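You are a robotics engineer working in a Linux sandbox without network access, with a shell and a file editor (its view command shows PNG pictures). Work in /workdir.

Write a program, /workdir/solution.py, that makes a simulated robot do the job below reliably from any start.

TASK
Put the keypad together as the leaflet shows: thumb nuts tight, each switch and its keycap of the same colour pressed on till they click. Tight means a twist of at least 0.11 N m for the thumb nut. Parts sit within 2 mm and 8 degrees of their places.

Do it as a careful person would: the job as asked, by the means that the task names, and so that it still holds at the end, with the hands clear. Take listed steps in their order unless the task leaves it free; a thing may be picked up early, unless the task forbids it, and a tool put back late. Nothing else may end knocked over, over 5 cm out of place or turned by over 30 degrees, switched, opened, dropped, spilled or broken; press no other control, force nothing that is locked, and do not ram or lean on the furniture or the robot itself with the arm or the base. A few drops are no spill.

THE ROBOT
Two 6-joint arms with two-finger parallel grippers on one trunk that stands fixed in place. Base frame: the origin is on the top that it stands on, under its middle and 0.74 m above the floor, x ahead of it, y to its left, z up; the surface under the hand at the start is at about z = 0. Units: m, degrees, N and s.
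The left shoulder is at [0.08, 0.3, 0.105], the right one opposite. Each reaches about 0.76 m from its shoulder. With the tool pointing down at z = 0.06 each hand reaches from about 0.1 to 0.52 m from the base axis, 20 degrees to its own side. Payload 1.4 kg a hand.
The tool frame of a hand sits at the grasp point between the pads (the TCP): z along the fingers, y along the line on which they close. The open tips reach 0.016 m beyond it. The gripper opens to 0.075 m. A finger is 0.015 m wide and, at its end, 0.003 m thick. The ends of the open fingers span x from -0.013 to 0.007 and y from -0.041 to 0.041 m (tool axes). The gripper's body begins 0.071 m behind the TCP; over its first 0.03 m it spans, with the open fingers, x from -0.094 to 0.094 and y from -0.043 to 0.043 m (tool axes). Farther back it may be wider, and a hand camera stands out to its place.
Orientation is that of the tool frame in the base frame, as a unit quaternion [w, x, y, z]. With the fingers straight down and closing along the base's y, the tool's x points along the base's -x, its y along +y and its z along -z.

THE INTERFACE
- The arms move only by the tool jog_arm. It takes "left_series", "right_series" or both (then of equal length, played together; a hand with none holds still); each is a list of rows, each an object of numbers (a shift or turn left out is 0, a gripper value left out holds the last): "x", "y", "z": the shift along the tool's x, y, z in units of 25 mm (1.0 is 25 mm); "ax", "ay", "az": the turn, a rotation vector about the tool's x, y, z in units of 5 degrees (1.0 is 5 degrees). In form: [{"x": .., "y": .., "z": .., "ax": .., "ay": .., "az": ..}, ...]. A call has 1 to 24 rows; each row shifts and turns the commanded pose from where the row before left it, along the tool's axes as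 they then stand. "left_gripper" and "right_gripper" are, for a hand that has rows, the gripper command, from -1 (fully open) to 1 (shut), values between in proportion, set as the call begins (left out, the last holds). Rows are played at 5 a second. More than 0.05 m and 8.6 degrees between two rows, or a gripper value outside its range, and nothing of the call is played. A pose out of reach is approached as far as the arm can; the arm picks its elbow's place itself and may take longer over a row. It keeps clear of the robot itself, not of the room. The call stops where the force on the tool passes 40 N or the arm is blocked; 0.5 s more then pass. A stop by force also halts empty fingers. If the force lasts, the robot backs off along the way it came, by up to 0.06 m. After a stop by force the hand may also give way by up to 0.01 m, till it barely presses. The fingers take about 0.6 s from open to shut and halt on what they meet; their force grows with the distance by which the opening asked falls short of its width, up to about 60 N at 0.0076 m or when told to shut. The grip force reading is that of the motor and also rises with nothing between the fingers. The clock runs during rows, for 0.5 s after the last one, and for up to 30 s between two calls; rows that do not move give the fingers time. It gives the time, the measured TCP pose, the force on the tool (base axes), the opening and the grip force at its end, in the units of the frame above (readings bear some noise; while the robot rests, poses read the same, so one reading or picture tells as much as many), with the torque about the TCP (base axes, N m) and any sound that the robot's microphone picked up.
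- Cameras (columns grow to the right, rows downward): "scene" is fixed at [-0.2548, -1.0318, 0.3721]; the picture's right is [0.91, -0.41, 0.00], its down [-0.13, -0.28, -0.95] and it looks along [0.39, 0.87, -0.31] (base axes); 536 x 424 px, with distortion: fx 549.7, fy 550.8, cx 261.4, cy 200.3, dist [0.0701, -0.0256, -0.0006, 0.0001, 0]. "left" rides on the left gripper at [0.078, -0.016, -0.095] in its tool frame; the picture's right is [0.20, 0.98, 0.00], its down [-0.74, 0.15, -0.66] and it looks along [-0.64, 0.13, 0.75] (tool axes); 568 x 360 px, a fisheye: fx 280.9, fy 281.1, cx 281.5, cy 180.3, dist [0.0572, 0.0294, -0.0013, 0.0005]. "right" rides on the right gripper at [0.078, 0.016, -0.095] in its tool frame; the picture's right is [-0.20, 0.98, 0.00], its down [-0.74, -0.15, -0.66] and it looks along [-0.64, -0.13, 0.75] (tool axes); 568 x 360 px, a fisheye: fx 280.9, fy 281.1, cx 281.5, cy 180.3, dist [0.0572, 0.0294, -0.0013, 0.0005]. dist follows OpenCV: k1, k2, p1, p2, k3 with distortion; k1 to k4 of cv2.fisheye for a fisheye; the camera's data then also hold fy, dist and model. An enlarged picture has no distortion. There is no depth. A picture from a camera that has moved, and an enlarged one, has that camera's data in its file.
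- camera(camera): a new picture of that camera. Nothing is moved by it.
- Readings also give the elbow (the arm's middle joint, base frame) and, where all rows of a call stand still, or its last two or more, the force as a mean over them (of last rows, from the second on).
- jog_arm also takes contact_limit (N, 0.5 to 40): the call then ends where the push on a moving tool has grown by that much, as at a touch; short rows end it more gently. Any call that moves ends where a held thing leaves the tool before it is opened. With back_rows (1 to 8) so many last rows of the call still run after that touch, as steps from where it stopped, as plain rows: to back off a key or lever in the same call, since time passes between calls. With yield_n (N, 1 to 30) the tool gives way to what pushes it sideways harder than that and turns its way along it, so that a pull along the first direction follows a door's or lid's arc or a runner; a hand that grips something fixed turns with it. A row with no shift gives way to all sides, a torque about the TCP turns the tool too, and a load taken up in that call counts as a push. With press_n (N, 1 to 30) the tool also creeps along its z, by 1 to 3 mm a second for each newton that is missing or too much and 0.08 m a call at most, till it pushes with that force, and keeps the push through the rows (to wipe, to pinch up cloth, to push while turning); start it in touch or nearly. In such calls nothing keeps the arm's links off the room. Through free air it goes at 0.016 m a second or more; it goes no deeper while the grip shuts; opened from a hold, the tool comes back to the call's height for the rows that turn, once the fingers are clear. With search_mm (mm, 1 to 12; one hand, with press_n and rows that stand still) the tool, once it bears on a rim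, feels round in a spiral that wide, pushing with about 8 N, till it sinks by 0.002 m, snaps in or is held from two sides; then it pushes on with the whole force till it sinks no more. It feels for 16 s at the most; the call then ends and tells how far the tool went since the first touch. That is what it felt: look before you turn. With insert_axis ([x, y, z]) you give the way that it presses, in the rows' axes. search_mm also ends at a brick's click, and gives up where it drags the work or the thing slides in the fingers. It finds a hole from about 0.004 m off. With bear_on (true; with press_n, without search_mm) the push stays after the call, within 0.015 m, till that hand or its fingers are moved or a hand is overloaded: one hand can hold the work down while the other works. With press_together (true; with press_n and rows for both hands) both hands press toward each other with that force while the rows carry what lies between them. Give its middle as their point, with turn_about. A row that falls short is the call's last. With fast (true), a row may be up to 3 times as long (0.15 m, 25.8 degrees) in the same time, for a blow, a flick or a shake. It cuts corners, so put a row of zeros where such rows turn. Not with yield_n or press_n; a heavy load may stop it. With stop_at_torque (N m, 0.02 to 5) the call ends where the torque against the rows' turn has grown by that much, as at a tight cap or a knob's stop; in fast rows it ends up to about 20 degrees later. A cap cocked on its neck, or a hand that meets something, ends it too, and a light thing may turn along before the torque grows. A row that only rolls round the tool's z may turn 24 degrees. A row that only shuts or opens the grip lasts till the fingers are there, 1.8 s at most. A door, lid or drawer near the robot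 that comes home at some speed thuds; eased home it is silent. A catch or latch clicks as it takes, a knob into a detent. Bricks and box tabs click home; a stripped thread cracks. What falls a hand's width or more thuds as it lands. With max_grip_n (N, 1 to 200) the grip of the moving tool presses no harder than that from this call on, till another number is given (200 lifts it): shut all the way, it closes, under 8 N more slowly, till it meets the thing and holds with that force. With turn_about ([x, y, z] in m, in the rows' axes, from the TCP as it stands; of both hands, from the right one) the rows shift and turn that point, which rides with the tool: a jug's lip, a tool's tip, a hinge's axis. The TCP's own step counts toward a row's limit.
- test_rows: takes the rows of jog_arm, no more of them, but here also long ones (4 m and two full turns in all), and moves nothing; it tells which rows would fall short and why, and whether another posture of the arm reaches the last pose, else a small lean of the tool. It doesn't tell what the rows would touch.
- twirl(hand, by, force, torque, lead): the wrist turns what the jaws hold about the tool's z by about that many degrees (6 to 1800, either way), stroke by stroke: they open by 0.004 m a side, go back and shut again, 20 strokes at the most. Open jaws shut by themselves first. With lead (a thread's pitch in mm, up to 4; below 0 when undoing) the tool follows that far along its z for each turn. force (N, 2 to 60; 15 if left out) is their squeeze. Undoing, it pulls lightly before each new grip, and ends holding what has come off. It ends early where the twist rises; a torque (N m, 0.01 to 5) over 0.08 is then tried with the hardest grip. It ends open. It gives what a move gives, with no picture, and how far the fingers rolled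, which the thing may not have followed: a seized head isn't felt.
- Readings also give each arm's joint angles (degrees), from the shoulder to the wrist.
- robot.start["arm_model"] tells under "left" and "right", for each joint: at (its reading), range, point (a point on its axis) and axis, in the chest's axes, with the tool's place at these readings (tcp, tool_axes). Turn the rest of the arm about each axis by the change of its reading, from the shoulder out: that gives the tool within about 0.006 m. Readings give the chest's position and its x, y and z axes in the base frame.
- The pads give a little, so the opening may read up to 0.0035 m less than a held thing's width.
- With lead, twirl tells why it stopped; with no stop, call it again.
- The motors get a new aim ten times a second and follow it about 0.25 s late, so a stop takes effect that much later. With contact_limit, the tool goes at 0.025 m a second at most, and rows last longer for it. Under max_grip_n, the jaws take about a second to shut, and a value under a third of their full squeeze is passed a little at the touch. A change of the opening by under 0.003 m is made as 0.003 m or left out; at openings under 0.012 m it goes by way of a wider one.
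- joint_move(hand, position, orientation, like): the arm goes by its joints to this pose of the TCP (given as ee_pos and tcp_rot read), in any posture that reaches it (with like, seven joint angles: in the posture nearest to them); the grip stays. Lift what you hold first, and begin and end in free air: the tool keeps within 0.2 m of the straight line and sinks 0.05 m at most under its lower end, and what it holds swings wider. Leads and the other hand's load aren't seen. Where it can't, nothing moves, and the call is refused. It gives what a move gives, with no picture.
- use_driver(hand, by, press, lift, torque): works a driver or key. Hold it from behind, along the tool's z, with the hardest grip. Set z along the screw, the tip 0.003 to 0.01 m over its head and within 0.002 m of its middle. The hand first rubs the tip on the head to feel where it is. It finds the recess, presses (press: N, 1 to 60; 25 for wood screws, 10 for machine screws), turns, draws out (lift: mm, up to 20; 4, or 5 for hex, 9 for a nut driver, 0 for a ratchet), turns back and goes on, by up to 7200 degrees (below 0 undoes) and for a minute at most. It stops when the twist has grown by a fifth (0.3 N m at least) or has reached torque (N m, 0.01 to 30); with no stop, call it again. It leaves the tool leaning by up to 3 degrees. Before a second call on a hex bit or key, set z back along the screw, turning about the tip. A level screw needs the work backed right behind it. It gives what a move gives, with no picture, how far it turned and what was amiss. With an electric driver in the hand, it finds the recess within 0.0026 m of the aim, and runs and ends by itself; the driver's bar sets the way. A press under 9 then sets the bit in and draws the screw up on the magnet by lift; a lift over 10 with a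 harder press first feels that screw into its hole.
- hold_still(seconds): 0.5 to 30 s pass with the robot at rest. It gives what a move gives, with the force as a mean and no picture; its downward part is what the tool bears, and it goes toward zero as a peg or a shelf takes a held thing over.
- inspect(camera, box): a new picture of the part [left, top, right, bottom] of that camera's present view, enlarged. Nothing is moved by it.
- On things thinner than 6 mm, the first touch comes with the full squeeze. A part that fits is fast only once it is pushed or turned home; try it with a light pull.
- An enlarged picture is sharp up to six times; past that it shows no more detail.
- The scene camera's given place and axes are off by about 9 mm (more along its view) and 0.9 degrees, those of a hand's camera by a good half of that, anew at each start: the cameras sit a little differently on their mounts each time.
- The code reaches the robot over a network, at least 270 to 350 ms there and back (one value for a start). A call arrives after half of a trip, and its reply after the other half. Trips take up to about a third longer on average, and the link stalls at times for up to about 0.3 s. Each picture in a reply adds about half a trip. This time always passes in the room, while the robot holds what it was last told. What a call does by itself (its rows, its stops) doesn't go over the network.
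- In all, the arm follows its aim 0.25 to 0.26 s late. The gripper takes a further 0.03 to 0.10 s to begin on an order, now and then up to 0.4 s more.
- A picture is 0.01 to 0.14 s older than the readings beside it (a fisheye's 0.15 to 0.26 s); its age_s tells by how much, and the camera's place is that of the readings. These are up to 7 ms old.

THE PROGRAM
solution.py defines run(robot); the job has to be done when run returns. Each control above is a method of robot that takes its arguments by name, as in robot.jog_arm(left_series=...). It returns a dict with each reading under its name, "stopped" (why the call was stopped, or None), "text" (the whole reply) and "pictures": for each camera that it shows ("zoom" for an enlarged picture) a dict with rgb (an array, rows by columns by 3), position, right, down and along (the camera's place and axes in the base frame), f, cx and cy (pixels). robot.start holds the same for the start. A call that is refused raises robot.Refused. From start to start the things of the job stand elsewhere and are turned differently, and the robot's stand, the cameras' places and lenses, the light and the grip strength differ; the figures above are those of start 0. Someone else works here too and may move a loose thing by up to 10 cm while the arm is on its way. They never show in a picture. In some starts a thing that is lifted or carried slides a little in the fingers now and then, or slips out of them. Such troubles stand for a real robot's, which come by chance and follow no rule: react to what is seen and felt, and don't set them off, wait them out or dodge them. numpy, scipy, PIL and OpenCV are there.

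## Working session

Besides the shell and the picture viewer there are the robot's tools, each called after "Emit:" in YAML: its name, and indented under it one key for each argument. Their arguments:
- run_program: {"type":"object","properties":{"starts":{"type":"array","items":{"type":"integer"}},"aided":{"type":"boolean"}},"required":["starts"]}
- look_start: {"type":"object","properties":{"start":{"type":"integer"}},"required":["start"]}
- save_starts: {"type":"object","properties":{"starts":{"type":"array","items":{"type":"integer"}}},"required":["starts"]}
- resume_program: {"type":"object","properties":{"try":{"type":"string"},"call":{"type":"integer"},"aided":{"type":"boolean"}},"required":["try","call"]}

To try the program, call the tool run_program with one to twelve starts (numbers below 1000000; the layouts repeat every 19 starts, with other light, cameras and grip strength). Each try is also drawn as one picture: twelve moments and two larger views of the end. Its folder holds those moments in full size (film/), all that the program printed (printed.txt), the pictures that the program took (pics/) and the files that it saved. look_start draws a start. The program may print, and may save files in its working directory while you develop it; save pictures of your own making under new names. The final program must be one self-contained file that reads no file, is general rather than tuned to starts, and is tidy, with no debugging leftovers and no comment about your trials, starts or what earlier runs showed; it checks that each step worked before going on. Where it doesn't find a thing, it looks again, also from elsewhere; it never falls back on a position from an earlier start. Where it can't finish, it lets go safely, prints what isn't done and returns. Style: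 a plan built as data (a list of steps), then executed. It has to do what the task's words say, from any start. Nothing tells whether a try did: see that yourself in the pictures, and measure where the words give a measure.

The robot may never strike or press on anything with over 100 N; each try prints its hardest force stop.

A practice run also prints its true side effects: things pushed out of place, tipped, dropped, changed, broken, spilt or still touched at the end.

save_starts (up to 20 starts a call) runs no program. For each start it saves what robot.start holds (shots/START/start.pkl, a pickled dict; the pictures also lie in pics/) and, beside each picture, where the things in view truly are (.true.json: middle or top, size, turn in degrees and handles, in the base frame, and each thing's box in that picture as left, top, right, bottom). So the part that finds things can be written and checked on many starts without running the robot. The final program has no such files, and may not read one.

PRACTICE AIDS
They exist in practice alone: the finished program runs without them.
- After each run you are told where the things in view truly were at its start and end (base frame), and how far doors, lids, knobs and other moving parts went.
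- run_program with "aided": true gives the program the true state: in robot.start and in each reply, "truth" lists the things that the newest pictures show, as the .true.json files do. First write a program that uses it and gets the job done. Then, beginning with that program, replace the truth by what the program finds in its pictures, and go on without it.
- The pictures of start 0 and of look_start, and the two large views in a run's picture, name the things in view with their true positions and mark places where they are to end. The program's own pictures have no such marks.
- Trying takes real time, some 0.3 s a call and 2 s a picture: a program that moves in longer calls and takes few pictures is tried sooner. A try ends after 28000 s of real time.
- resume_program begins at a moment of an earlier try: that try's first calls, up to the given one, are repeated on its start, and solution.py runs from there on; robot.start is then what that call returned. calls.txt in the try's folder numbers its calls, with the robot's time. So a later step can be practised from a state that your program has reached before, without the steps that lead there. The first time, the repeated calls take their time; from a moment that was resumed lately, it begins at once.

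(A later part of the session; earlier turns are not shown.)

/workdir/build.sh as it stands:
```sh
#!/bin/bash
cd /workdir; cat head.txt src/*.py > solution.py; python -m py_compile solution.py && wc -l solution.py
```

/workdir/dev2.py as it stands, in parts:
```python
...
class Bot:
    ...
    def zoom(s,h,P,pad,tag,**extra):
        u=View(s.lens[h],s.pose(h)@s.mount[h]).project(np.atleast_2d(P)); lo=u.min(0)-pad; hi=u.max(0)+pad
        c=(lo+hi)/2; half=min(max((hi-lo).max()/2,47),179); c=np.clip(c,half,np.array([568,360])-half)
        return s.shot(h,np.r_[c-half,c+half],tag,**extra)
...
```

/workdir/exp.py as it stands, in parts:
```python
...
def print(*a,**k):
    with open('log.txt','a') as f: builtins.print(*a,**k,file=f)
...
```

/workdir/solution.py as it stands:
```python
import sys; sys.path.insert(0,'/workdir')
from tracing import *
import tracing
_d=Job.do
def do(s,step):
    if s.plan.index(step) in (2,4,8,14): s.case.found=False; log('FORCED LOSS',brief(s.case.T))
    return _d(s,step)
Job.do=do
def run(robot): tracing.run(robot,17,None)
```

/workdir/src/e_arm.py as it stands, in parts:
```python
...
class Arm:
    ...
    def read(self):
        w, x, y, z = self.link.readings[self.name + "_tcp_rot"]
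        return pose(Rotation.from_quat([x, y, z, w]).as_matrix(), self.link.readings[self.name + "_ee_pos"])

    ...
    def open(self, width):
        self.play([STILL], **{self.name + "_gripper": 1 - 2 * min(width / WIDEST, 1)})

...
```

```bash
cd /workdir && ./build.sh && cp solution.py built_b.py && rm -rf src_b && cp -r src src_b && awk 'length>120{print FILENAME": "FNR}' solution.py; python -m pyflakes solution.py 2>&1 | head; python - <<'P'
import ast,re
s=open('/workdir/solution.py').read(); t=ast.parse(s)
names=[n.name for n in ast.walk(t) if isinstance(n,(ast.FunctionDef,ast.ClassDef))]+[x.id for n in t.body if isinstance(n,ast.Assign) for tg in n.targets for x in ast.walk(tg) if isinstance(x,ast.Name)]
print([n for n in names if len(re.findall(r'\b'+n+r'\b',s))<2 and not n.startswith('__')])
P
cat head.txt; grep -n 'open(\|pickle\|import ' solution.py | grep -v 'arm.open\|self.open\|def open'
```

```text
2539 solution.py
python3.13: No module named pyflakes
['run']
"""Puts the keypad together: board and plate into the case, thumb nuts tight, switches and keycaps clicked on.

The job is PLAN, a list of steps. The parts are found by fitting their shapes to the pictures of the hands'
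cameras, and are steered onto their seats by sight, since the arms' readings are not exact enough for that.
"""
6:import contextlib
7:import copy
8:import functools
9:import heapq
10:import itertools
11:import re
12:from dataclasses import dataclass, field
14:import cv2
15:import numpy as np
16:from scipy.spatial import ConvexHull
17:from scipy.spatial.distance import cdist
18:from scipy.spatial.transform import Rotation
```

Emit:
run_program:
  starts: [38,39,40,41,42,43,44,45,46,47,48,49]

```text
start 38: the program ran to its end; ended at 1467 s after 1060 calls; force stops 0; side effects: none; picture: runs/061_start38/film.png
truly, at the start (base frame, m): keypad case middle [0.333, -0.187, 0.015], turned -72.0 degrees; circuit board middle [0.352, 0.06, 0.013], turned -90.0 degrees; switch plate middle [0.334, -0.424, 0.016], turned -90.0 degrees; thumb nut middle [0.151, 0.158, 0.012], turned -114.0 degrees; thumb nut middle [0.402, -0.426, 0.006], turned -81.0 degrees; red switch middle [0.107, 0.104, 0.008], turned -6.0 degrees; orange switch middle [0.205, -0.154, 0.008], turned 74.0 degrees; yellow switch middle [0.323, 0.15, 0.014], turned 28.0 degrees; green switch middle [0.307, -0.037, 0.014], turned 131.0 degrees; blue switch middle [0.038, -0.102, 0.008], turned -143.0 degrees; purple switch middle [0.437, 0.056, 0.008], turned 127.0 degrees; red keycap middle [0.286, -0.471, 0.012], turned 30.0 degrees; orange keycap middle [0.226, -0.254, 0.006], turned -160.0 degrees; yellow keycap middle [0.143, -0.448, 0.012], turned 45.0 degrees; green keycap middle [0.088, -0.445, 0.006], turned -156.0 degrees; blue keycap middle [0.245, -0.206, 0.006], turned 35.0 degrees
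truly, at the end (base frame, m): keypad case middle [0.334, -0.187, 0.015], turned -73.0 degrees; circuit board middle [0.336, -0.186, 0.014], turned -73.0 degrees; switch plate middle [0.334, -0.186, 0.02], turned 107.0 degrees; thumb nut middle [0.358, -0.269, 0.028], turned -24.0 degrees; thumb nut middle [0.309, -0.104, 0.028], turned 162.0 degrees; red switch middle [0.32, -0.141, 0.025], turned 106.0 degrees; orange switch middle [0.325, -0.159, 0.025], turned 107.0 degrees; yellow switch middle [0.331, -0.178, 0.025], turned 106.0 degrees; green switch middle [0.336, -0.196, 0.025], turned 17.0 degrees; blue switch middle [0.342, -0.214, 0.025], turned 106.0 degrees; purple switch middle [0.347, -0.232, 0.025], turned 17.0 degrees; red keycap middle [0.32, -0.141, 0.035], turned -163.0 degrees; orange keycap middle [0.325, -0.159, 0.035], turned 17.0 degrees; yellow keycap middle [0.331, -0.178, 0.035], turned -73.0 degrees; green keycap middle [0.336, -0.196, 0.035], turned -74.0 degrees; blue keycap middle [0.342, -0.214, 0.035], turned -74.0 degrees
The keypad is put together.

start 39: the program ran to its end; ended at 1531 s after 1068 calls; force stops 0; side effects: none; picture: runs/061_start39/film.png
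truly, at the start (base frame, m): keypad case middle [0.253, -0.077, 0.015], turned 178.0 degrees; circuit board middle [0.477, 0.181, 0.013], turned -89.0 degrees; switch plate middle [0.462, -0.333, 0.016], turned -92.0 degrees; thumb nut middle [0.235, 0.183, 0.006], turned 101.0 degrees; thumb nut middle [0.177, -0.198, 0.006], turned 1.0 degrees; red switch middle [0.296, -0.013, 0.008], turned -106.0 degrees; orange switch middle [0.281, 0.143, 0.014], turned 180.0 degrees; yellow switch middle [0.224, -0.167, 0.008], turned 175.0 degrees; green switch middle [0.589, 0.195, 0.008], turned 84.0 degrees; blue switch middle [0.414, 0.215, 0.014], turned 127.0 degrees; purple switch middle [0.417, -0.055, 0.008], turned -10.0 degrees; orange keycap middle [0.4, -0.155, 0.006], turned -2.0 degrees; yellow keycap middle [0.302, -0.395, 0.012], turned 136.0 degrees; green keycap middle [0.497, -0.039, 0.006], turned -108.0 degrees; blue keycap middle [0.28, -0.179, 0.006], turned -104.0 degrees; purple keycap middle [0.219, -0.304, 0.006], turned 59.0 degrees
truly, at the end (base frame, m): keypad case middle [0.253, -0.078, 0.015], turned 178.0 degrees; circuit board middle [0.253, -0.08, 0.014], turned 178.0 degrees; switch plate middle [0.252, -0.078, 0.02], turned -2.0 degrees; thumb nut middle [0.167, -0.076, 0.028], turned 111.0 degrees; thumb nut middle [0.338, -0.081, 0.028], turned 133.0 degrees; red switch middle [0.3, -0.08, 0.025], turned 178.0 degrees; orange switch middle [0.281, -0.079, 0.025], turned -2.0 degrees; yellow switch middle [0.262, -0.078, 0.025], turned 178.0 degrees; green switch middle [0.243, -0.078, 0.025], turned 88.0 degrees; blue switch middle [0.224, -0.077, 0.025], turned 178.0 degrees; purple switch middle [0.205, -0.077, 0.025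], turned 179.0 degrees; red keycap middle [0.3, -0.08, 0.035], turned 178.0 degrees; orange keycap middle [0.281, -0.079, 0.035], turned -2.0 degrees; yellow keycap middle [0.262, -0.078, 0.035], turned 178.0 degrees; green keycap middle [0.243, -0.078, 0.035], turned 178.0 degrees; blue keycap middle [0.224, -0.077, 0.035], turned -92.0 degrees
click the orange switch: the right arm was stopped in row 2 (right hand): the held thing left the tool; the commanded pose is now the measured one
The keypad is put together.

start 40: the program ran to its end; ended at 1900 s after 1382 calls; force stops 1, the hardest at 43 N; side effects: none; picture: runs/061_start40/film.png
truly, at the start (base frame, m): keypad case middle [0.3, 0.07, 0.015], turned -90.0 degrees; circuit board middle [0.397, 0.344, 0.013], turned -95.0 degrees; switch plate middle [0.347, -0.177, 0.016], turned -92.0 degrees; thumb nut middle [0.249, 0.201, 0.006], turned -30.0 degrees; thumb nut middle [0.364, -0.013, 0.006], turned -152.0 degrees; orange switch middle [0.449, 0.172, 0.008], turned -173.0 degrees; yellow switch middle [0.159, 0.279, 0.006], turned -13.0 degrees; green switch middle [0.39, 0.436, 0.014], turned -4.0 degrees; blue switch middle [0.29, 0.214, 0.008], turned -134.0 degrees; purple switch middle [0.107, 0.112, 0.008], turned -5.0 degrees; red keycap middle [0.432, -0.024, 0.006], turned 157.0 degrees; orange keycap middle [0.338, -0.312, 0.006], turned 57.0 degrees; yellow keycap middle [0.244, 0.037, 0.006], turned -173.0 degrees; green keycap middle [0.202, -0.254, 0.012], turned -58.0 degrees; blue keycap middle [0.132, -0.122, 0.01], turned 120.0 degrees; purple keycap middle [0.166, -0.017, 0.006], turned 84.0 degrees
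truly, at the end (base frame, m): keypad case middle [0.299, 0.07, 0.015], turned -92.0 degrees; circuit board middle [0.301, 0.07, 0.014], turned -92.0 degrees; switch plate middle [0.299, 0.07, 0.02], turned -92.0 degrees; thumb nut middle [0.302, 0.156, 0.028], turned 43.0 degrees; thumb nut middle [0.297, -0.016, 0.028], turned -126.0 degrees; red switch middle [0.3, 0.118, 0.025], turned -92.0 degrees; green switch middle [0.299, 0.061, 0.025], turned -93.0 degrees; red keycap middle [0.3, 0.118, 0.035], turned 89.0 degrees; orange keycap middle [0.3, 0.099, 0.035], turned 178.0 degrees; yellow keycap middle [0.299, 0.08, 0.035], turned 179.0 degrees; green keycap middle [0.299, 0.061, 0.035], turned -91.0 degrees; blue keycap middle [0.298, 0.042, 0.035], turned 178.0 degrees; purple keycap middle [0.298, 0.023, 0.035], turned 88.0 degrees; switch board middle [0.31, 0.351, 0.007], turned -95.0 degrees; cell middle [0.32, -0.49, 0.015], turned -90.0 degrees; rest middle [0.32, -0.49, 0.007], turned -90.0 degrees
click the red switch: the fingers don't get to the red switch
click the red switch: it hasn't clicked
click the red switch: it hasn't clicked
click the red switch: it hasn't clicked
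click the red switch: it hasn't clicked
click the red switch: it hasn't clicked
The keypad is put together.

start 41: the program ran to its end; ended at 1628 s after 1197 calls; force stops 0; side effects: none; picture: runs/061_start41/film.png
truly, at the start (base frame, m): keypad case middle [0.224, 0.152, 0.015], turned 2.0 degrees; circuit board middle [0.452, 0.31, 0.013], turned -90.0 degrees; switch plate middle [0.368, -0.113, 0.016], turned -87.0 degrees; thumb nut middle [0.161, 0.231, 0.006], turned -65.0 degrees; thumb nut middle [0.444, -0.067, 0.006], turned -119.0 degrees; red switch middle [0.298, 0.39, 0.014], turned -79.0 degrees; orange switch middle [0.421, 0.128, 0.008], turned 145.0 degrees; yellow switch middle [0.404, 0.407, 0.014], turned 119.0 degrees; blue switch middle [0.51, 0.318, 0.008], turned 161.0 degrees; purple switch middle [0.416, 0.215, 0.014], turned -164.0 degrees; red keycap middle [0.149, -0.021, 0.009], turned -14.0 degrees; orange keycap middle [0.472, 0.069, 0.006], turned -140.0 degrees; yellow keycap middle [0.314, -0.073, 0.012], turned 25.0 degrees; green keycap middle [0.415, 0.17, 0.006], turned 125.0 degrees; blue keycap middle [0.297, -0.25, 0.006], turned 110.0 degrees; purple keycap middle [0.373, 0.105, 0.006], turned 141.0 degrees
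truly, at the end (base frame, m): keypad case middle [0.224, 0.155, 0.015], turned 2.0 degrees; circuit board middle [0.224, 0.157, 0.014], turned 2.0 degrees; switch plate middle [0.224, 0.155, 0.02], turned 2.0 degrees; thumb nut middle [0.138, 0.152, 0.028], turned -37.0 degrees; thumb nut middle [0.31, 0.158, 0.028], turned -9.0 degrees; green switch middle [0.233, 0.155, 0.025], turned -179.0 degrees; red keycap middle [0.176, 0.154, 0.035], turned 3.0 degrees; orange keycap middle [0.195, 0.154, 0.035], turned 2.0 degrees; yellow keycap middle [0.214, 0.155, 0.035], turned -178.0 degrees; green keycap middle [0.233, 0.155, 0.035], turned -179.0 degrees; blue keycap middle [0.253, 0.156, 0.035], turned -178.0 degrees; purple keycap middle [0.272, 0.156, 0.035], turned -178.0 degrees; switch board middle [0.365, 0.31, 0.007], turned -90.0 degrees; cell middle [0.37, -0.49, 0.015], turned -90.0 degrees; rest middle [0.37, -0.49, 0.007], turned -90.0 degrees; lid clip middle [0.37, -0.636, 0.015], turned -90.0 degrees
click the blue keycap: the blue keycap can't be made out in the fingers
The keypad is put together.

start 42: the program ran to its end; ended at 1802 s after 1262 calls; force stops 0; side effects: none; picture: runs/061_start42/film.png
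truly, at the start (base frame, m): keypad case middle [0.426, 0.211, 0.015], turned 78.0 degrees; circuit board middle [0.472, 0.452, 0.013], turned -87.0 degrees; switch plate middle [0.443, -0.019, 0.016], turned -92.0 degrees; thumb nut middle [0.181, 0.2, 0.006], turned -67.0 degrees; thumb nut middle [0.146, 0.146, 0.006], turned 122.0 degrees; red switch middle [0.393, 0.494, 0.014], turned 145.0 degrees; orange switch middle [0.181, 0.537, 0.008], turned 125.0 degrees; yellow switch middle [0.41, 0.539, 0.014], turned -4.0 degrees; green switch middle [0.119, 0.467, 0.008], turned -103.0 degrees; blue switch middle [0.306, 0.593, 0.008], turned -9.0 degrees; purple switch middle [0.406, 0.331, 0.006], turned -78.0 degrees; red keycap middle [0.059, 0.059, 0.006], turned 50.0 degrees; orange keycap middle [0.259, 0.154, 0.006], turned 146.0 degrees; yellow keycap middle [0.57, -0.033, 0.006], turned 125.0 degrees; green keycap middle [0.353, 0.071, 0.012], turned 49.0 degrees; blue keycap middle [0.519, -0.099, 0.006], turned 164.0 degrees
truly, at the end (base frame, m): keypad case middle [0.426, 0.211, 0.015], turned 77.0 degrees; circuit board middle [0.424, 0.212, 0.014], turned 77.0 degrees; switch plate middle [0.426, 0.212, 0.02], turned -103.0 degrees; thumb nut middle [0.407, 0.127, 0.028], turned 60.0 degrees; thumb nut middle [0.445, 0.295, 0.028], turned -171.0 degrees; red switch middle [0.416, 0.165, 0.025], turned -13.0 degrees; orange switch middle [0.42, 0.183, 0.025], turned -12.0 degrees; yellow switch middle [0.424, 0.202, 0.025], turned 167.0 degrees; green switch middle [0.428, 0.221, 0.025], turned -13.0 degrees; blue switch middle [0.432, 0.239, 0.025], turned -12.0 degrees; purple switch middle [0.436, 0.258, 0.025], turned 167.0 degrees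; red keycap middle [0.416, 0.165, 0.035], turned 78.0 degrees; orange keycap middle [0.42, 0.183, 0.035], turned 77.0 degrees; yellow keycap middle [0.424, 0.202, 0.035], turned 79.0 degrees; green keycap middle [0.428, 0.221, 0.035], turned 167.0 degrees; blue keycap middle [0.432, 0.239, 0.035], turned -104.0 degrees
The keypad is put together.

start 43: the program ran to its end; ended at 1596 s after 1098 calls; force stops 1, the hardest at 40 N; side effects: none; picture: runs/061_start43/film.png
truly, at the start (base frame, m): keypad case middle [0.356, 0.216, 0.015], turned -95.0 degrees; circuit board middle [0.452, 0.46, 0.013], turned -90.0 degrees; switch plate middle [0.45, -0.02, 0.016], turned -90.0 degrees; thumb nut middle [0.504, 0.455, 0.006], turned -40.0 degrees; thumb nut middle [0.356, -0.132, 0.008], turned 0.0 degrees; red switch middle [0.297, 0.394, 0.014], turned -88.0 degrees; orange switch middle [0.457, 0.191, 0.008], turned 150.0 degrees; yellow switch middle [0.295, 0.29, 0.008], turned 16.0 degrees; green switch middle [0.207, 0.423, 0.008], turned 121.0 degrees; blue switch middle [0.467, 0.368, 0.014], turned 136.0 degrees; purple switch middle [0.394, 0.477, 0.014], turned -153.0 degrees; red keycap middle [0.499, -0.012, 0.009], turned -63.0 degrees; orange keycap middle [0.309, -0.113, 0.012], turned -152.0 degrees; yellow keycap middle [0.57, -0.036, 0.006], turned -6.0 degrees; green keycap middle [0.276, 0.247, 0.006], turned -173.0 degrees; blue keycap middle [0.223, -0.148, 0.006], turned -15.0 degrees
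truly, at the end (base frame, m): keypad case middle [0.358, 0.215, 0.015], turned -96.0 degrees; circuit board middle [0.36, 0.215, 0.014], turned -96.0 degrees; switch plate middle [0.358, 0.215, 0.02], turned -96.0 degrees; thumb nut middle [0.366, 0.301, 0.028], turned -82.0 degrees; thumb nut middle [0.349, 0.13, 0.028], turned -16.0 degrees; red switch middle [0.362, 0.263, 0.025], turned -6.0 degrees; yellow switch middle [0.358, 0.225, 0.025], turned 84.0 degrees; green switch middle [0.357, 0.206, 0.025], turned -96.0 degrees; blue switch middle [0.355, 0.187, 0.025], turned 84.0 degrees; purple switch middle [0.353, 0.168, 0.025], turned 84.0 degrees; red keycap middle [0.362, 0.263, 0.035], turned 83.0 degrees; orange keycap middle [0.36, 0.244, 0.035], turned -6.0 degrees; yellow keycap middle [0.358, 0.225, 0.035], turned -95.0 degrees; green keycap middle [0.357, 0.206, 0.035], turned 85.0 degrees; blue keycap middle [0.355, 0.187, 0.035], turned -5.0 degrees; purple keycap middle [0.353, 0.168, 0.035], turned -96.0 degrees
click the yellow switch: the left arm was stopped in row 2 (left hand): the force on the tool passed its limit at 40 N (the readings are from after the stop); the commanded pose is now the measured one
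The keypad is put together.

start 44: the program ran to its end; ended at 1512 s after 1079 calls; force stops 0; side effects: none; picture: runs/061_start44/film.png
truly, at the start (base frame, m): keypad case middle [0.356, 0.242, 0.015], turned -92.0 degrees; circuit board middle [0.461, 0.477, 0.013], turned -87.0 degrees; switch plate middle [0.453, -0.06, 0.016], turned -97.0 degrees; thumb nut middle [0.466, 0.573, 0.012], turned 65.0 degrees; thumb nut middle [0.278, -0.087, 0.012], turned -143.0 degrees; red switch middle [0.285, 0.158, 0.008], turned 102.0 degrees; orange switch middle [0.4, 0.56, 0.014], turned 29.0 degrees; yellow switch middle [0.266, 0.269, 0.008], turned 75.0 degrees; green switch middle [0.229, 0.552, 0.008], turned 178.0 degrees; blue switch middle [0.302, 0.377, 0.014], turned -161.0 degrees; purple switch middle [0.398, 0.434, 0.014], turned 49.0 degrees; red keycap middle [0.162, -0.013, 0.006], turned -34.0 degrees; orange keycap middle [0.211, 0.114, 0.006], turned -177.0 degrees; yellow keycap middle [0.308, 0.056, 0.012], turned -124.0 degrees; green keycap middle [0.35, -0.101, 0.012], turned 90.0 degrees; blue keycap middle [0.323, 0.098, 0.006], turned -114.0 degrees
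truly, at the end (base frame, m): keypad case middle [0.355, 0.242, 0.015], turned -92.0 degrees; circuit board middle [0.356, 0.243, 0.014], turned -92.0 degrees; switch plate middle [0.354, 0.243, 0.02], turned 88.0 degrees; thumb nut middle [0.352, 0.156, 0.028], turned -48.0 degrees; thumb nut middle [0.358, 0.328, 0.028], turned -120.0 degrees; red switch middle [0.356, 0.29, 0.025], turned 178.0 degrees; orange switch middle [0.356, 0.271, 0.025], turned 178.0 degrees; yellow switch middle [0.355, 0.252, 0.025], turned 178.0 degrees; green switch middle [0.354, 0.233, 0.025], turned -2.0 degrees; blue switch middle [0.354, 0.214, 0.025], turned 88.0 degrees; purple switch middle [0.353, 0.195, 0.025], turned -92.0 degrees; red keycap middle [0.356, 0.29, 0.035], turned 88.0 degrees; orange keycap middle [0.356, 0.271, 0.035], turned -2.0 degrees; yellow keycap middle [0.355, 0.252, 0.035], turned -2.0 degrees; green keycap middle [0.354, 0.233, 0.035], turned 89.0 degrees; blue keycap middle [0.354, 0.214, 0.035], turned 178.0 degrees
click the orange keycap: there is no way to take it
The keypad is put together.

start 45: the program ran to its end; ended at 1779 s after 1325 calls; force stops 0; side effects: none; picture: runs/061_start45/film.png
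truly, at the start (base frame, m): keypad case middle [0.36, -0.175, 0.015], turned -85.0 degrees; circuit board middle [0.43, 0.06, 0.013], turned -86.0 degrees; switch plate middle [0.444, -0.431, 0.016], turned -91.0 degrees; thumb nut middle [0.267, -0.129, 0.006], turned -152.0 degrees; thumb nut middle [0.291, -0.476, 0.012], turned 125.0 degrees; red switch middle [0.427, -0.183, 0.008], turned -129.0 degrees; orange switch middle [0.138, 0.191, 0.008], turned -38.0 degrees; yellow switch middle [0.199, -0.205, 0.008], turned -147.0 degrees; green switch middle [0.295, -0.294, 0.008], turned -118.0 degrees; blue switch middle [0.532, 0.093, 0.008], turned 137.0 degrees; purple switch middle [0.469, -0.097, 0.008], turned 142.0 degrees; orange keycap middle [0.174, -0.577, 0.006], turned -93.0 degrees; yellow keycap middle [0.39, -0.347, 0.012], turned -102.0 degrees; green keycap middle [0.258, -0.196, 0.006], turned 101.0 degrees; blue keycap middle [0.473, -0.17, 0.006], turned 89.0 degrees; purple keycap middle [0.159, -0.216, 0.006], turned -175.0 degrees
truly, at the end (base frame, m): keypad case middle [0.359, -0.174, 0.015], turned -88.0 degrees; circuit board middle [0.361, -0.173, 0.014], turned -88.0 degrees; switch plate middle [0.359, -0.173, 0.02], turned 92.0 degrees; thumb nut middle [0.363, -0.259, 0.028], turned -135.0 degrees; thumb nut middle [0.355, -0.088, 0.028], turned -91.0 degrees; red switch middle [0.357, -0.126, 0.025], turned -87.0 degrees; orange switch middle [0.358, -0.145, 0.025], turned -178.0 degrees; yellow switch middle [0.359, -0.164, 0.025], turned -178.0 degrees; green switch middle [0.359, -0.183, 0.025], turned -178.0 degrees; blue switch middle [0.36, -0.202, 0.025], turned 2.0 degrees; purple switch middle [0.361,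 -0.221, 0.025], turned -87.0 degrees; red keycap middle [0.357, -0.126, 0.035], turned -177.0 degrees; orange keycap middle [0.358, -0.145, 0.035], turned 92.0 degrees; yellow keycap middle [0.359, -0.164, 0.035], turned 2.0 degrees; green keycap middle [0.359, -0.183, 0.035], turned 2.0 degrees; blue keycap middle [0.36, -0.202, 0.035], turned 93.0 degrees
click the orange switch: the orange switch doesn't go onto its seat
The keypad is put together.

start 46: the program ran to its end; ended at 1664 s after 1152 calls; force stops 2, the hardest at 40 N; side effects: none; picture: runs/061_start46/film.png
truly, at the start (base frame, m): keypad case middle [0.395, -0.024, 0.015], turned -17.0 degrees; circuit board middle [0.462, 0.166, 0.013], turned -85.0 degrees; switch plate middle [0.45, -0.32, 0.016], turned -90.0 degrees; thumb nut middle [0.301, 0.263, 0.008], turned -175.0 degrees; thumb nut middle [0.341, -0.427, 0.007], turned -157.0 degrees; red switch middle [0.166, 0.095, 0.008], turned -92.0 degrees; orange switch middle [0.36, -0.188, 0.008], turned 55.0 degrees; yellow switch middle [0.388, -0.131, 0.008], turned 71.0 degrees; green switch middle [0.171, -0.08, 0.008], turned -116.0 degrees; blue switch middle [0.303, 0.127, 0.014], turned -15.0 degrees; purple switch middle [0.276, 0.213, 0.014], turned 20.0 degrees; red keycap middle [0.501, -0.121, 0.006], turned 88.0 degrees; orange keycap middle [0.25, -0.026, 0.006], turned 4.0 degrees; yellow keycap middle [0.318, -0.128, 0.006], turned -37.0 degrees; green keycap middle [0.397, -0.376, 0.012], turned 95.0 degrees; blue keycap middle [0.497, -0.344, 0.009], turned -101.0 degrees
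truly, at the end (base frame, m): keypad case middle [0.384, -0.048, 0.015], turned -40.0 degrees; circuit board middle [0.386, -0.046, 0.014], turned -40.0 degrees; switch plate middle [0.384, -0.048, 0.02], turned -40.0 degrees; thumb nut middle [0.45, -0.103, 0.028], turned -42.0 degrees; thumb nut middle [0.318, 0.007, 0.028], turned 57.0 degrees; red switch middle [0.348, -0.018, 0.025], turned 50.0 degrees; green switch middle [0.391, -0.054, 0.025], turned 140.0 degrees; blue switch middle [0.406, -0.066, 0.025], turned -130.0 degrees; purple switch middle [0.421, -0.079, 0.025], turned -129.0 degrees; red keycap middle [0.348, -0.018, 0.035], turned -40.0 degrees; orange keycap middle [0.362, -0.03, 0.035], turned 50.0 degrees; yellow keycap middle [0.377, -0.042, 0.035], turned 50.0 degrees; green keycap middle [0.391, -0.054, 0.035], turned 50.0 degrees; blue keycap middle [0.406, -0.066, 0.035], turned -128.0 degrees; purple keycap middle [0.421, -0.079, 0.035], turned -130.0 degrees; keycap board middle [0.365, -0.32, 0.007], turned -90.0 degrees
click the yellow switch: the right arm was stopped in row 2 (right hand): the force on the tool passed its limit at 40 N (the readings are from after the stop); the commanded pose is now the measured one
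click the red keycap: the right arm was stopped in row 1 (right hand): the force on the tool passed its limit at 40 N (the readings are from after the stop); the commanded pose is now the measured one
The keypad is put together.

start 47: the program ran to its end; ended at 1700 s after 1162 calls; force stops 0; side effects: none; picture: runs/061_start47/film.png
truly, at the start (base frame, m): keypad case middle [0.372, -0.084, 0.015], turned -10.0 degrees; circuit board middle [0.447, 0.159, 0.013], turned -84.0 degrees; switch plate middle [0.45, -0.32, 0.016], turned -90.0 degrees; thumb nut middle [0.249, -0.007, 0.006], turned -155.0 degrees; thumb nut middle [0.196, -0.377, 0.006], turned 85.0 degrees; red switch middle [0.609, 0.169, 0.008], turned 171.0 degrees; orange switch middle [0.459, 0.072, 0.014], turned 153.0 degrees; yellow switch middle [0.227, 0.286, 0.008], turned -101.0 degrees; green switch middle [0.186, -0.128, 0.008], turned -96.0 degrees; blue switch middle [0.336, -0.013, 0.008], turned -8.0 degrees; purple switch middle [0.258, -0.18, 0.008], turned -175.0 degrees; red keycap middle [0.153, -0.183, 0.006], turned -52.0 degrees; orange keycap middle [0.488, -0.18, 0.006], turned -31.0 degrees; yellow keycap middle [0.205, -0.196, 0.006], turned -180.0 degrees; green keycap middle [0.226, -0.108, 0.006], turned -51.0 degrees; blue keycap middle [0.334, -0.379, 0.012], turned -112.0 degrees
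truly, at the end (base frame, m): keypad case middle [0.374, -0.083, 0.015], turned -12.0 degrees; circuit board middle [0.374, -0.082, 0.014], turned -12.0 degrees; switch plate middle [0.374, -0.083, 0.02], turned -12.0 degrees; thumb nut middle [0.289, -0.066, 0.028], turned -95.0 degrees; thumb nut middle [0.458, -0.101, 0.028], turned -163.0 degrees; red switch middle [0.327, -0.074, 0.025], turned -12.0 degrees; orange switch middle [0.346, -0.078, 0.025], turned 79.0 degrees; yellow switch middle [0.364, -0.081, 0.025], turned -12.0 degrees; green switch middle [0.383, -0.085, 0.025], turned 168.0 degrees; blue switch middle [0.402, -0.089, 0.025], turned -101.0 degrees; purple switch middle [0.42, -0.093, 0.025], turned 168.0 degrees; red keycap middle [0.327, -0.074, 0.035], turned 168.0 degrees; orange keycap middle [0.346, -0.078, 0.035], turned -101.0 degrees; yellow keycap middle [0.364, -0.081, 0.035], turned 168.0 degrees; green keycap middle [0.383, -0.085, 0.035], turned -102.0 degrees; blue keycap middle [0.402, -0.089, 0.035], turned -102.0 degrees
The keypad is put together.

start 48: the program ran to its end; ended at 1751 s after 1270 calls; force stops 0; side effects: none; picture: runs/061_start48/film.png
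truly, at the start (base frame, m): keypad case middle [0.308, 0.071, 0.015], turned -87.0 degrees; circuit board middle [0.407, 0.321, 0.013], turned -94.0 degrees; switch plate middle [0.413, -0.165, 0.016], turned -94.0 degrees; thumb nut middle [0.244, 0.368, 0.012], turned 132.0 degrees; thumb nut middle [0.318, -0.318, 0.006], turned -11.0 degrees; red switch middle [0.412, 0.199, 0.006], turned 167.0 degrees; orange switch middle [0.114, 0.178, 0.008], turned -1.0 degrees; yellow switch middle [0.211, 0.139, 0.008], turned 28.0 degrees; green switch middle [0.274, 0.288, 0.014], turned 34.0 degrees; blue switch middle [0.323, 0.211, 0.008], turned 111.0 degrees; red keycap middle [0.039, -0.155, 0.006], turned -94.0 degrees; orange keycap middle [0.262, -0.111, 0.012], turned 152.0 degrees; yellow keycap middle [0.166, -0.132, 0.006], turned 154.0 degrees; green keycap middle [0.256, -0.299, 0.006], turned 79.0 degrees; blue keycap middle [0.22, 0.058, 0.006], turned 3.0 degrees; purple keycap middle [0.137, -0.078, 0.006], turned -17.0 degrees
truly, at the end (base frame, m): keypad case middle [0.309, 0.071, 0.015], turned -88.0 degrees; circuit board middle [0.311, 0.071, 0.014], turned -88.0 degrees; switch plate middle [0.309, 0.072, 0.02], turned -88.0 degrees; thumb nut middle [0.306, 0.157, 0.028], turned 139.0 degrees; thumb nut middle [0.313, -0.015, 0.028], turned 108.0 degrees; red switch middle [0.308, 0.119, 0.025], turned -177.0 degrees; orange switch middle [0.308, 0.1, 0.025], turned -88.0 degrees; yellow switch middle [0.309, 0.081, 0.025], turned 2.0 degrees; green switch middle [0.31, 0.062, 0.025], turned -88.0 degrees; blue switch middle [0.31, 0.043, 0.025], turned 92.0 degrees; purple switch middle [0.311, 0.024, 0.025], turned -88.0 degrees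; red keycap middle [0.308, 0.119, 0.035], turned -178.0 degrees; orange keycap middle [0.308, 0.1, 0.035], turned 92.0 degrees; yellow keycap middle [0.309, 0.081, 0.035], turned -178.0 degrees; green keycap middle [0.31, 0.062, 0.035], turned 92.0 degrees; blue keycap middle [0.31, 0.043, 0.035], turned 2.0 degrees
click the red keycap: the fingers didn't close on the red keycap
The keypad is put together.

start 49: the program ran to its end; ended at 1570 s after 1148 calls; force stops 0; side effects: none; picture: runs/061_start49/film.png
truly, at the start (base frame, m): keypad case middle [0.384, 0.19, 0.015], turned -179.0 degrees; circuit board middle [0.431, 0.368, 0.013], turned -88.0 degrees; switch plate middle [0.452, -0.144, 0.016], turned -86.0 degrees; thumb nut middle [0.244, 0.452, 0.012], turned 146.0 degrees; thumb nut middle [0.292, -0.103, 0.012], turned 130.0 degrees; red switch middle [0.359, 0.304, 0.014], turned -71.0 degrees; orange switch middle [0.363, 0.458, 0.014], turned -88.0 degrees; yellow switch middle [0.458, 0.279, 0.014], turned 115.0 degrees; green switch middle [0.343, 0.125, 0.008], turned 110.0 degrees; blue switch middle [0.558, 0.289, 0.008], turned -120.0 degrees; purple switch middle [0.163, 0.343, 0.008], turned -177.0 degrees; red keycap middle [0.469, 0.088, 0.006], turned -162.0 degrees; orange keycap middle [0.15, 0.027, 0.006], turned -39.0 degrees; yellow keycap middle [0.375, -0.003, 0.006], turned 29.0 degrees; green keycap middle [0.193, -0.144, 0.006], turned 3.0 degrees; blue keycap middle [0.205, -0.082, 0.006], turned -160.0 degrees
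truly, at the end (base frame, m): keypad case middle [0.357, 0.205, 0.015], turned 180.0 degrees; circuit board middle [0.356, 0.203, 0.014], turned -180.0 degrees; switch plate middle [0.357, 0.205, 0.02], turned 0.0 degrees; thumb nut middle [0.443, 0.205, 0.028], turned 167.0 degrees; thumb nut middle [0.271, 0.205, 0.028], turned 120.0 degrees; red switch middle [0.404, 0.205, 0.025], turned -90.0 degrees; yellow switch middle [0.366, 0.205, 0.025], turned 180.0 degrees; green switch middle [0.347, 0.205, 0.025], turned 179.0 degrees; blue switch middle [0.328, 0.205, 0.025], turned -90.0 degrees; purple switch middle [0.309, 0.205, 0.025], turned 90.0 degrees; red keycap middle [0.404, 0.205, 0.035], turned -90.0 degrees; orange keycap middle [0.385, 0.205, 0.035], turned 0.0 degrees; yellow keycap middle [0.366, 0.205, 0.035], turned 180.0 degrees; green keycap middle [0.347, 0.205, 0.035], turned 90.0 degrees; blue keycap middle [0.328, 0.205, 0.035], turned 0.0 degrees; purple keycap middle [0.309, 0.205, 0.035], turned 90.0 degrees
The keypad is put together.
```

```bash
cd /workdir && ls runs/061_start38 runs/061_start38/film && python - <<'P'
import cv2,glob,numpy as np
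ims=[]
for s in range(38,50):
    fs=sorted(glob.glob(f'runs/061_start{s}/pics/*zoom.png'),key=lambda f:int(f.split('/')[-1].split('_')[0]))
    im=cv2.resize(cv2.imread(fs[-1]),(340,340),interpolation=cv2.INTER_AREA); im=np.uint8(255*(im/255.)**0.75)
    cv2.putText(im,str(s),(5,20),0,0.7,(0,255,255),2); ims.append(im)
cv2.imwrite('v/a.png',np.vstack([np.hstack(ims[k:k+4]) for k in (0,4,8)]))
P
```

```text
runs/061_start38:
calls.txt
film
film.png
pics
printed.txt
solution.py

runs/061_start38/film:
00_0s.png
01_46s.png
02_83s.png
03_134s.png
04_218s.png
05_352s.png
06_492s.png
07_683s.png
08_846s.png
09_1043s.png
10_1218s.png
11_1467s.png
```

View /workdir/v/a.png

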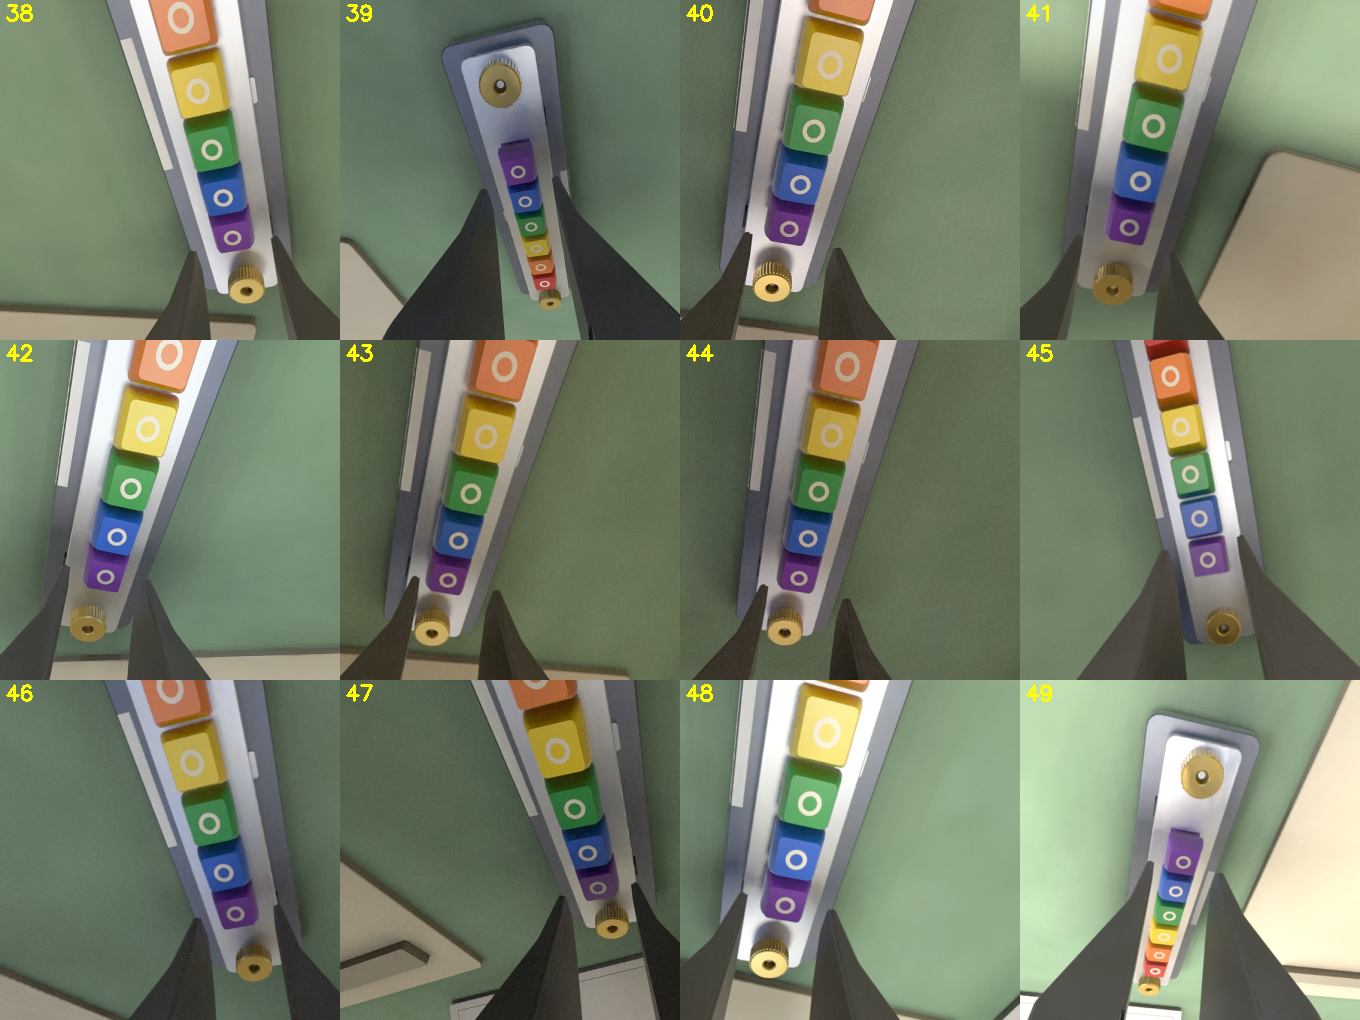

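View /workdir/runs/061_start40/film.png

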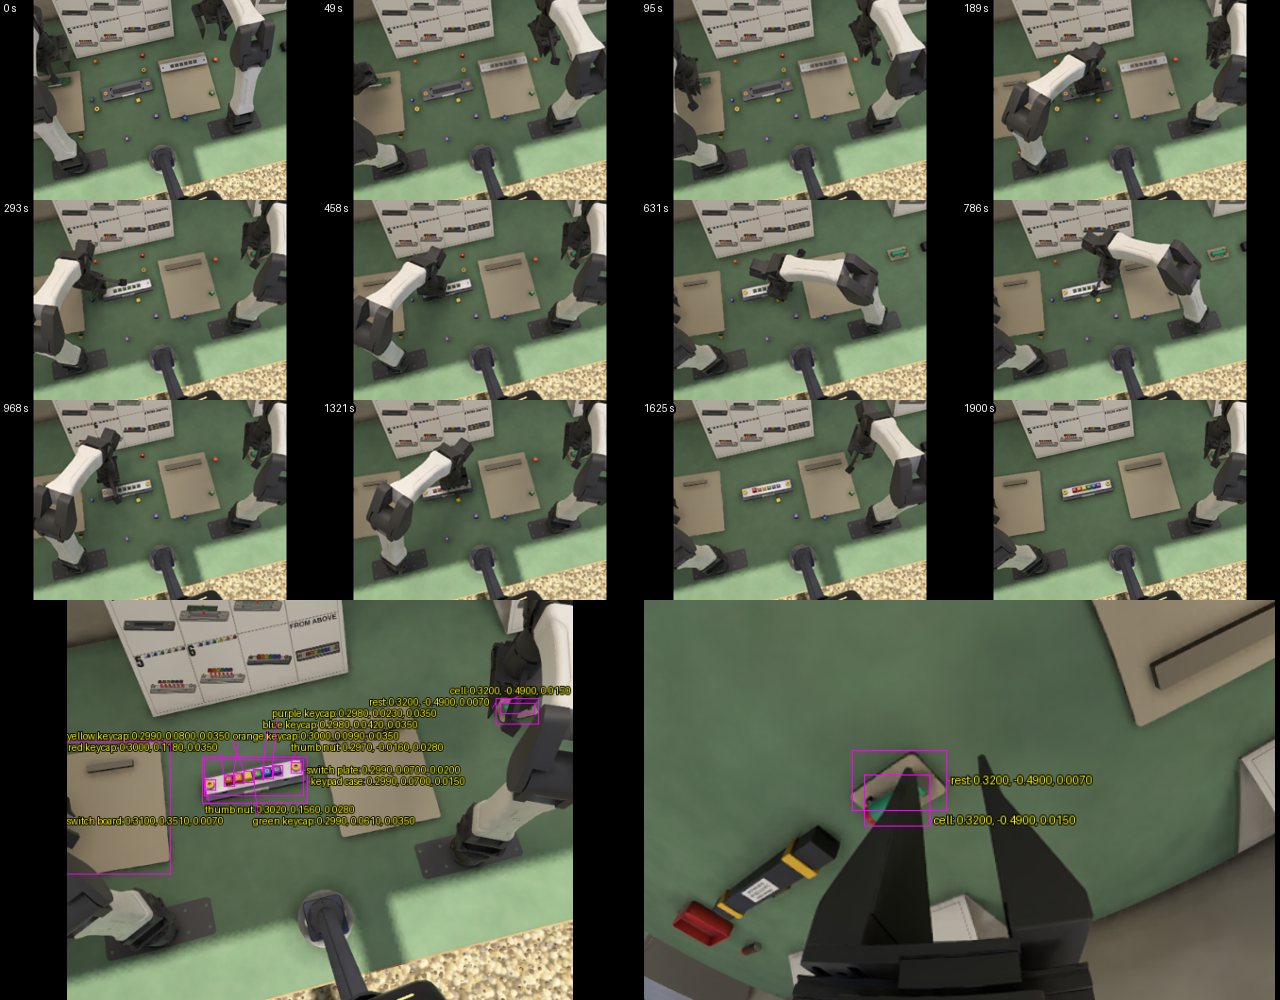

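```bash
cd /workdir && cat runs/061_start40/printed.txt; awk '$2>780 && $2<1010' runs/061_start40/calls.txt | cut -c1-150 | sed 's/"//g' | awk '{ $3=""; print }' | head -150 | cut -c1-110 | grep -v 'test_rows' | head -120 | tail -5; sed -n '/^class Link/,/^class Calibration/p' src/e_arm.py
```

```text
click the red switch: the fingers don't get to the red switch
click the red switch: it hasn't clicked
click the red switch: it hasn't clicked
click the red switch: it hasn't clicked
click the red switch: it hasn't clicked
click the red switch: it hasn't clicked
The keypad is put together.
639 959.3  jog_arm
640 960.5  jog_arm
641 960.9  inspect
642 962.8  jog_arm
643 964.0  jog_arm
class Link:
    """The robot, its newest readings, and whether the last thing that it heard was a part clicking home."""

    def __init__(self, robot):
        self.robot, self.readings, self.clicked = robot, dict(robot.start), False

    def call(self, control, **arguments):
        try:
            reply = getattr(self.robot, control)(**arguments)
        except self.robot.Refused as refusal:
            raise Trouble(f"{control} was refused: {refusal}") from None
        self.readings.update(reply)
        for sound in re.findall("snap|click|pop", " ".join(re.findall("^heard.*", reply["text"], re.MULTILINE))):
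            self.clicked = sound != "pop"
        return reply


class Arm:
    """One arm. Its poses are corrected for what the readings miss, unless they are called read."""

    def __init__(self, link, name):
        start = link.robot.start
        self.link, self.name, self.side = link, name, 1 if name == "left" else -1
        self.chain = Chain(start["arm_model"][name], np.array(start["chest position"]))
        self.lens = start["pictures"][name]
        self.stated_mount = self.mount = inv(self.read) @ eye_of(self.lens)
        self.errors, self._at_start = ERROR_MEAN.copy(), 0.0
        self._at_start = self.leverage(self.chain.at)[:3, :14]
        self.part, self.grip, self.grip_score = None, None, 0.0
        self.mount_known, self.parking, self.barred = False, self.q, []
        self.blind_spot = cover(self.camera(), [(jaws(13), self.pose)], 14)

    # ---- readings

    @property
    def read(self):
        w, x, y, z = self.link.readings[self.name + "_tcp_rot"]
        return pose(Rotation.from_quat([x, y, z, w]).as_matrix(), self.link.readings[self.name + "_ee_pos"])

    @property
    def q(self):
        return np.array(self.link.readings[self.name + "_joint angles"])[JOINTS]

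    @property
    def opening(self):
        return self.link.readings[self.name + "_grip_width"]

    @property
    def force(self):
        return np.array(self.link.readings[self.name + "_ft_force"])

    @property
    def twist(self):
        """The torque on the tool about the vertical."""
        return self.link.readings[self.name + "_torque"][2]

    @property
    def pose(self):
        return self.corrected(self.read, self.q)

    def station(self, azimuth, radius, height, roll=0):
        """A pose with the tool pointing down; angles count outward, away from the other arm."""
        around = rot(Z * self.side * azimuth * DEG)
        return pose(rot(Z * self.side * roll * DEG) @ around @ DOWN, self.chain.foot + around @ (radius, 0, height))

    def leverage(self, q):
        """How each of the errors shifts and turns the tool at these joint angles."""
        T, points, axes = self.chain.frames(q)
        p, R, same, none = T[:3, 3], T[:3, :3], np.eye(3), np.zeros((3, 3))
        joints = np.vstack([np.cross(axes, p - points).T, axes.T]) * DEG
        load = 10 * (np.cross(apply(T, (-0.03, 0, -0.09)) - points, -Z) * axes).sum(1)
        columns = np.hstack([joints, (joints * load)[:, 1:],
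                             np.vstack([np.cross(same, p - self.chain.foot).T, same]) * DEG,
                             np.vstack([same, none]) * MM, np.vstack([none, R]) * DEG, np.vstack([R, none]) * MM])
        columns[:3, :14] -= self._at_start
        return columns

    def corrected(self, read, q):
        error = self.leverage(q) @ self.errors
        return pose(rot(error[3:]) @ read[:3, :3], read[:3, 3] + error[:3])

    def to_read(self, T, q):
        """What the readings are when the tool is at T, with the joints near q."""
        error = self.leverage(q) @ self.errors
        return pose(rot(-error[3:]) @ T[:3, :3], T[:3, 3] - error[:3])

    def joints(self, T, margin=3.0):
        """Joint angles that bring the tool to T, or None."""
        q = self.chain.solve(T, margin - 12)
        for last in (margin - 3, margin):
            q = q if q is None else self.chain.solve(self.to_read(T, q), last)
        return q

    # ---- motion

    def play(self, rows, may_stop=False, **options):
        """Play rows. A stop is a trouble unless it may stop; then it tells whether it did."""
        for first in range(0, len(rows), 24):
            reply = self.link.call("jog_arm", **{self.name + "_series": rows[first:first + 24]}, **options)
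            if reply["stopped"] and may_stop:
                return True
            if reply["stopped"]:
                raise Trouble(f"the {self.name} arm was {reply['stopped']}")
        return False

    def trace(self, poses, rest=0, **options):
        """Go through these read poses, taking the first one for where the tool stands."""
        return self.play([row_between(*pair) for pair in zip(poses, poses[1:])] + [STILL] * rest, **options)

    def aim(self, T):
        """The read pose that brings the tool to T."""
        q = self.joints(T, -3)
        if q is None:
            raise Trouble(f"a pose is out of the {self.name} arm's reach")
        return self.to_read(T, q)

    def move(self, T, step=0.02, **options):
        """Go straight toward a pose, by as much as the readings say is missing."""
        start, goal = self.read, self.aim(T)
        distance, degrees = gap(start, goal)
        count = int(max(distance / step, degrees / 6)) + 1
        return self.trace([blend(start, goal, k / count) for k in range(count + 1)], **options)

    def settle(self, T, within=0.9 * MM, tries=4):
        """Go to a pose and mend what the joints' friction leaves over."""
        owed = np.zeros(3)
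        for count in range(tries):
            self.move(T, rest=1)
            distance, degrees = gap(self.pose, T)
            owed += (T - self.pose)[:3, 3] * (count > 0)
            if (distance < within and degrees < within / MM) or norm(owed) > 4 * MM:
                break

    def path(self, postures):
        """Read poses along the way by the joints from here through these postures."""
        poses, step = [self.chain.forward(self.q)], 0.03 if self.part else 0.045
        for a, b in zip([self.q] + postures, postures):
            for count in itertools.count(int(np.abs(b - a).max() / 12) + 1):
                leg = [self.chain.forward(a + (b - a) * k / count) for k in range(count + 1)]
                if np.all(np.max([gap(*pair) for pair in zip(leg, leg[1:])], 0) < (step, 8.4)):
                    break
            poses += leg[1:]
        return poses

    def shortfalls(self, poses):
        """For each step through these read poses, whether the robot finds it out of reach or against its body."""
        poses = [poses[round(k)] for k in np.linspace(0, len(poses) - 1, min(len(poses), 25))]
        rows = [row_between(*pair) for pair in zip(poses, poses[1:])]
        text = self.link.call("test_rows", **{self.name + "_series": rows})["text"]
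        short = re.findall(r"\d+", text.partition("fall short")[2].partition("(")[0])
        return [str(number + 1) in short for number in range(len(rows))]

    def cramped(self, T):
        """Whether the tool is near the robot's own body at T."""
        return min(norm((T[:3, 3] - self.chain.foot)[:2]), norm(T[:2, 3])) < 0.21

    def is_barred(self, q):
        return any(np.abs(q - other).max() < 3 for other in self.barred)

    def allowed(self, T):
        """Whether the robot lets the tool go to T. It is asked where its body is near."""
        q = self.joints(T, -3)
        if q is None or self.is_barred(q):
            return False
        if self.cramped(T) and self.shortfalls(self.path([self.drawn_in(q[0], 0.26, q[5]), q]))[-1]:
            self.barred.append(q)
        return not self.is_barred(q)

    def drawn_in(self, base, radius, roll):
        """The posture with these angles of the base and the roll that has the tool raised and at this radius."""
        bent = self.chain.solve(self.station(0, radius, 0.13), -np.inf).clip(self.chain.low + 2, self.chain.high - 2)
        return np.r_[base, bent[1:5], roll]

    def rise(self, height):
        """Go up by this much, swinging in where the arm can't go straight up."""
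        goal = raised(self.pose, height)
        if self.joints(goal, 1) is not None:
            self.settle(goal, 0.2 * height, 3)
        short = (goal - self.pose)[2, 3]
        if short > 0.3 * height:
            self.trace(self.path([self.chain.lifted(self.q, short)]), rest=1)

    def open(self, width):
        self.play([STILL], **{self.name + "_gripper": 1 - 2 * min(width / WIDEST, 1)})

    def shut(self, force):
        self.play([STILL] * 2, max_grip_n=force, **{self.name + "_gripper": 1})

    def press(self, force, rows):
        """Push straight down with this force."""
        self.play([STILL] * rows, press_n=force, insert_axis=(-self.read[2, :3]).tolist())

    # ---- the hand's camera

    def camera(self, T=None):
        return View(self.lens, (self.pose if T is None else T) @ self.mount)

    def carried(self):
        """The shapes that ride with the tool, each with its pose in the tool frame."""
        return [(jaws(round(self.opening / MM)), np.eye(4))] + ([(self.part.shape, self.grip)] if self.part else [])

    def overlooks(self, T, points):
        """How well these points of the table would show from a tool pose, from 0 to 1."""
        camera = self.camera(T)
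        pixels = camera.project(points)
        clear = cv2.remap(np.uint8(~self.blind_spot), np.float32(pixels), None, cv2.INTER_NEAREST)
        distance = np.linalg.norm(points - camera.eye[:3, 3], axis=-1)
        return clear * camera.inside(pixels, 18) * np.clip((0.56 - distance) / 0.18, 0, 1)

    def look(self, points=None, margin=0.0):
        """A picture: the whole view, or the part of it that shows these points with a margin (m)."""
        if points is None:
            return HandView(self.link.call("camera", camera=self.name)["pictures"][self.name], self)
        camera, points = self.camera(), np.atleast_2d(points)
        pixels = camera.project(points).clip(0, camera.size)
        half = np.ptp(pixels, axis=0).max() / 2 + margin * camera.scale(points.mean(0))
        half = int(np.clip(half, 47, camera.size[1] // 2))
        middle = ((pixels.min(0) + pixels.max(0)) / 2).clip(half, camera.size - half).astype(int)
        box = [*(middle - half).tolist(), *(middle + half).tolist()]
        return HandView(self.link.call("inspect", camera=self.name, box=box)["pictures"]["zoom"], self)

    def find_mount(self):
        """Find where the camera truly sits, from the outlines of the fingers."""
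        self.open(0.07)
        views = [self.look(apply(self.pose, (0, y, 0.006)), 0.024) for y in (-0.035, 0.035)]
        for view in views:
            view.eye = self.stated_mount
        shape, prior = jaws(round(self.opening / MM, 1)), (np.eye(4), (0.008,) * 3, (0.4,) * 3)
        best = Fit(np.eye(4))
        for offset in sorted(itertools.product(range(-12, 13, 3), range(-12, 13, 3), range(-24, 25, 8)), key=norm):
            start = pose(p=self.stated_mount[:3, :3] @ offset * MM)
            best = max(best, fit_shape(views, shape, start, (5, 3, 1.5, 0.8, 0.4), prior=prior), key=score_of)
            if best.score > 0.7:
                break
        if best.score > 0.6:
            self.mount, self.mount_known = inv(best.T) @ self.stated_mount, True


class Calibration:
```

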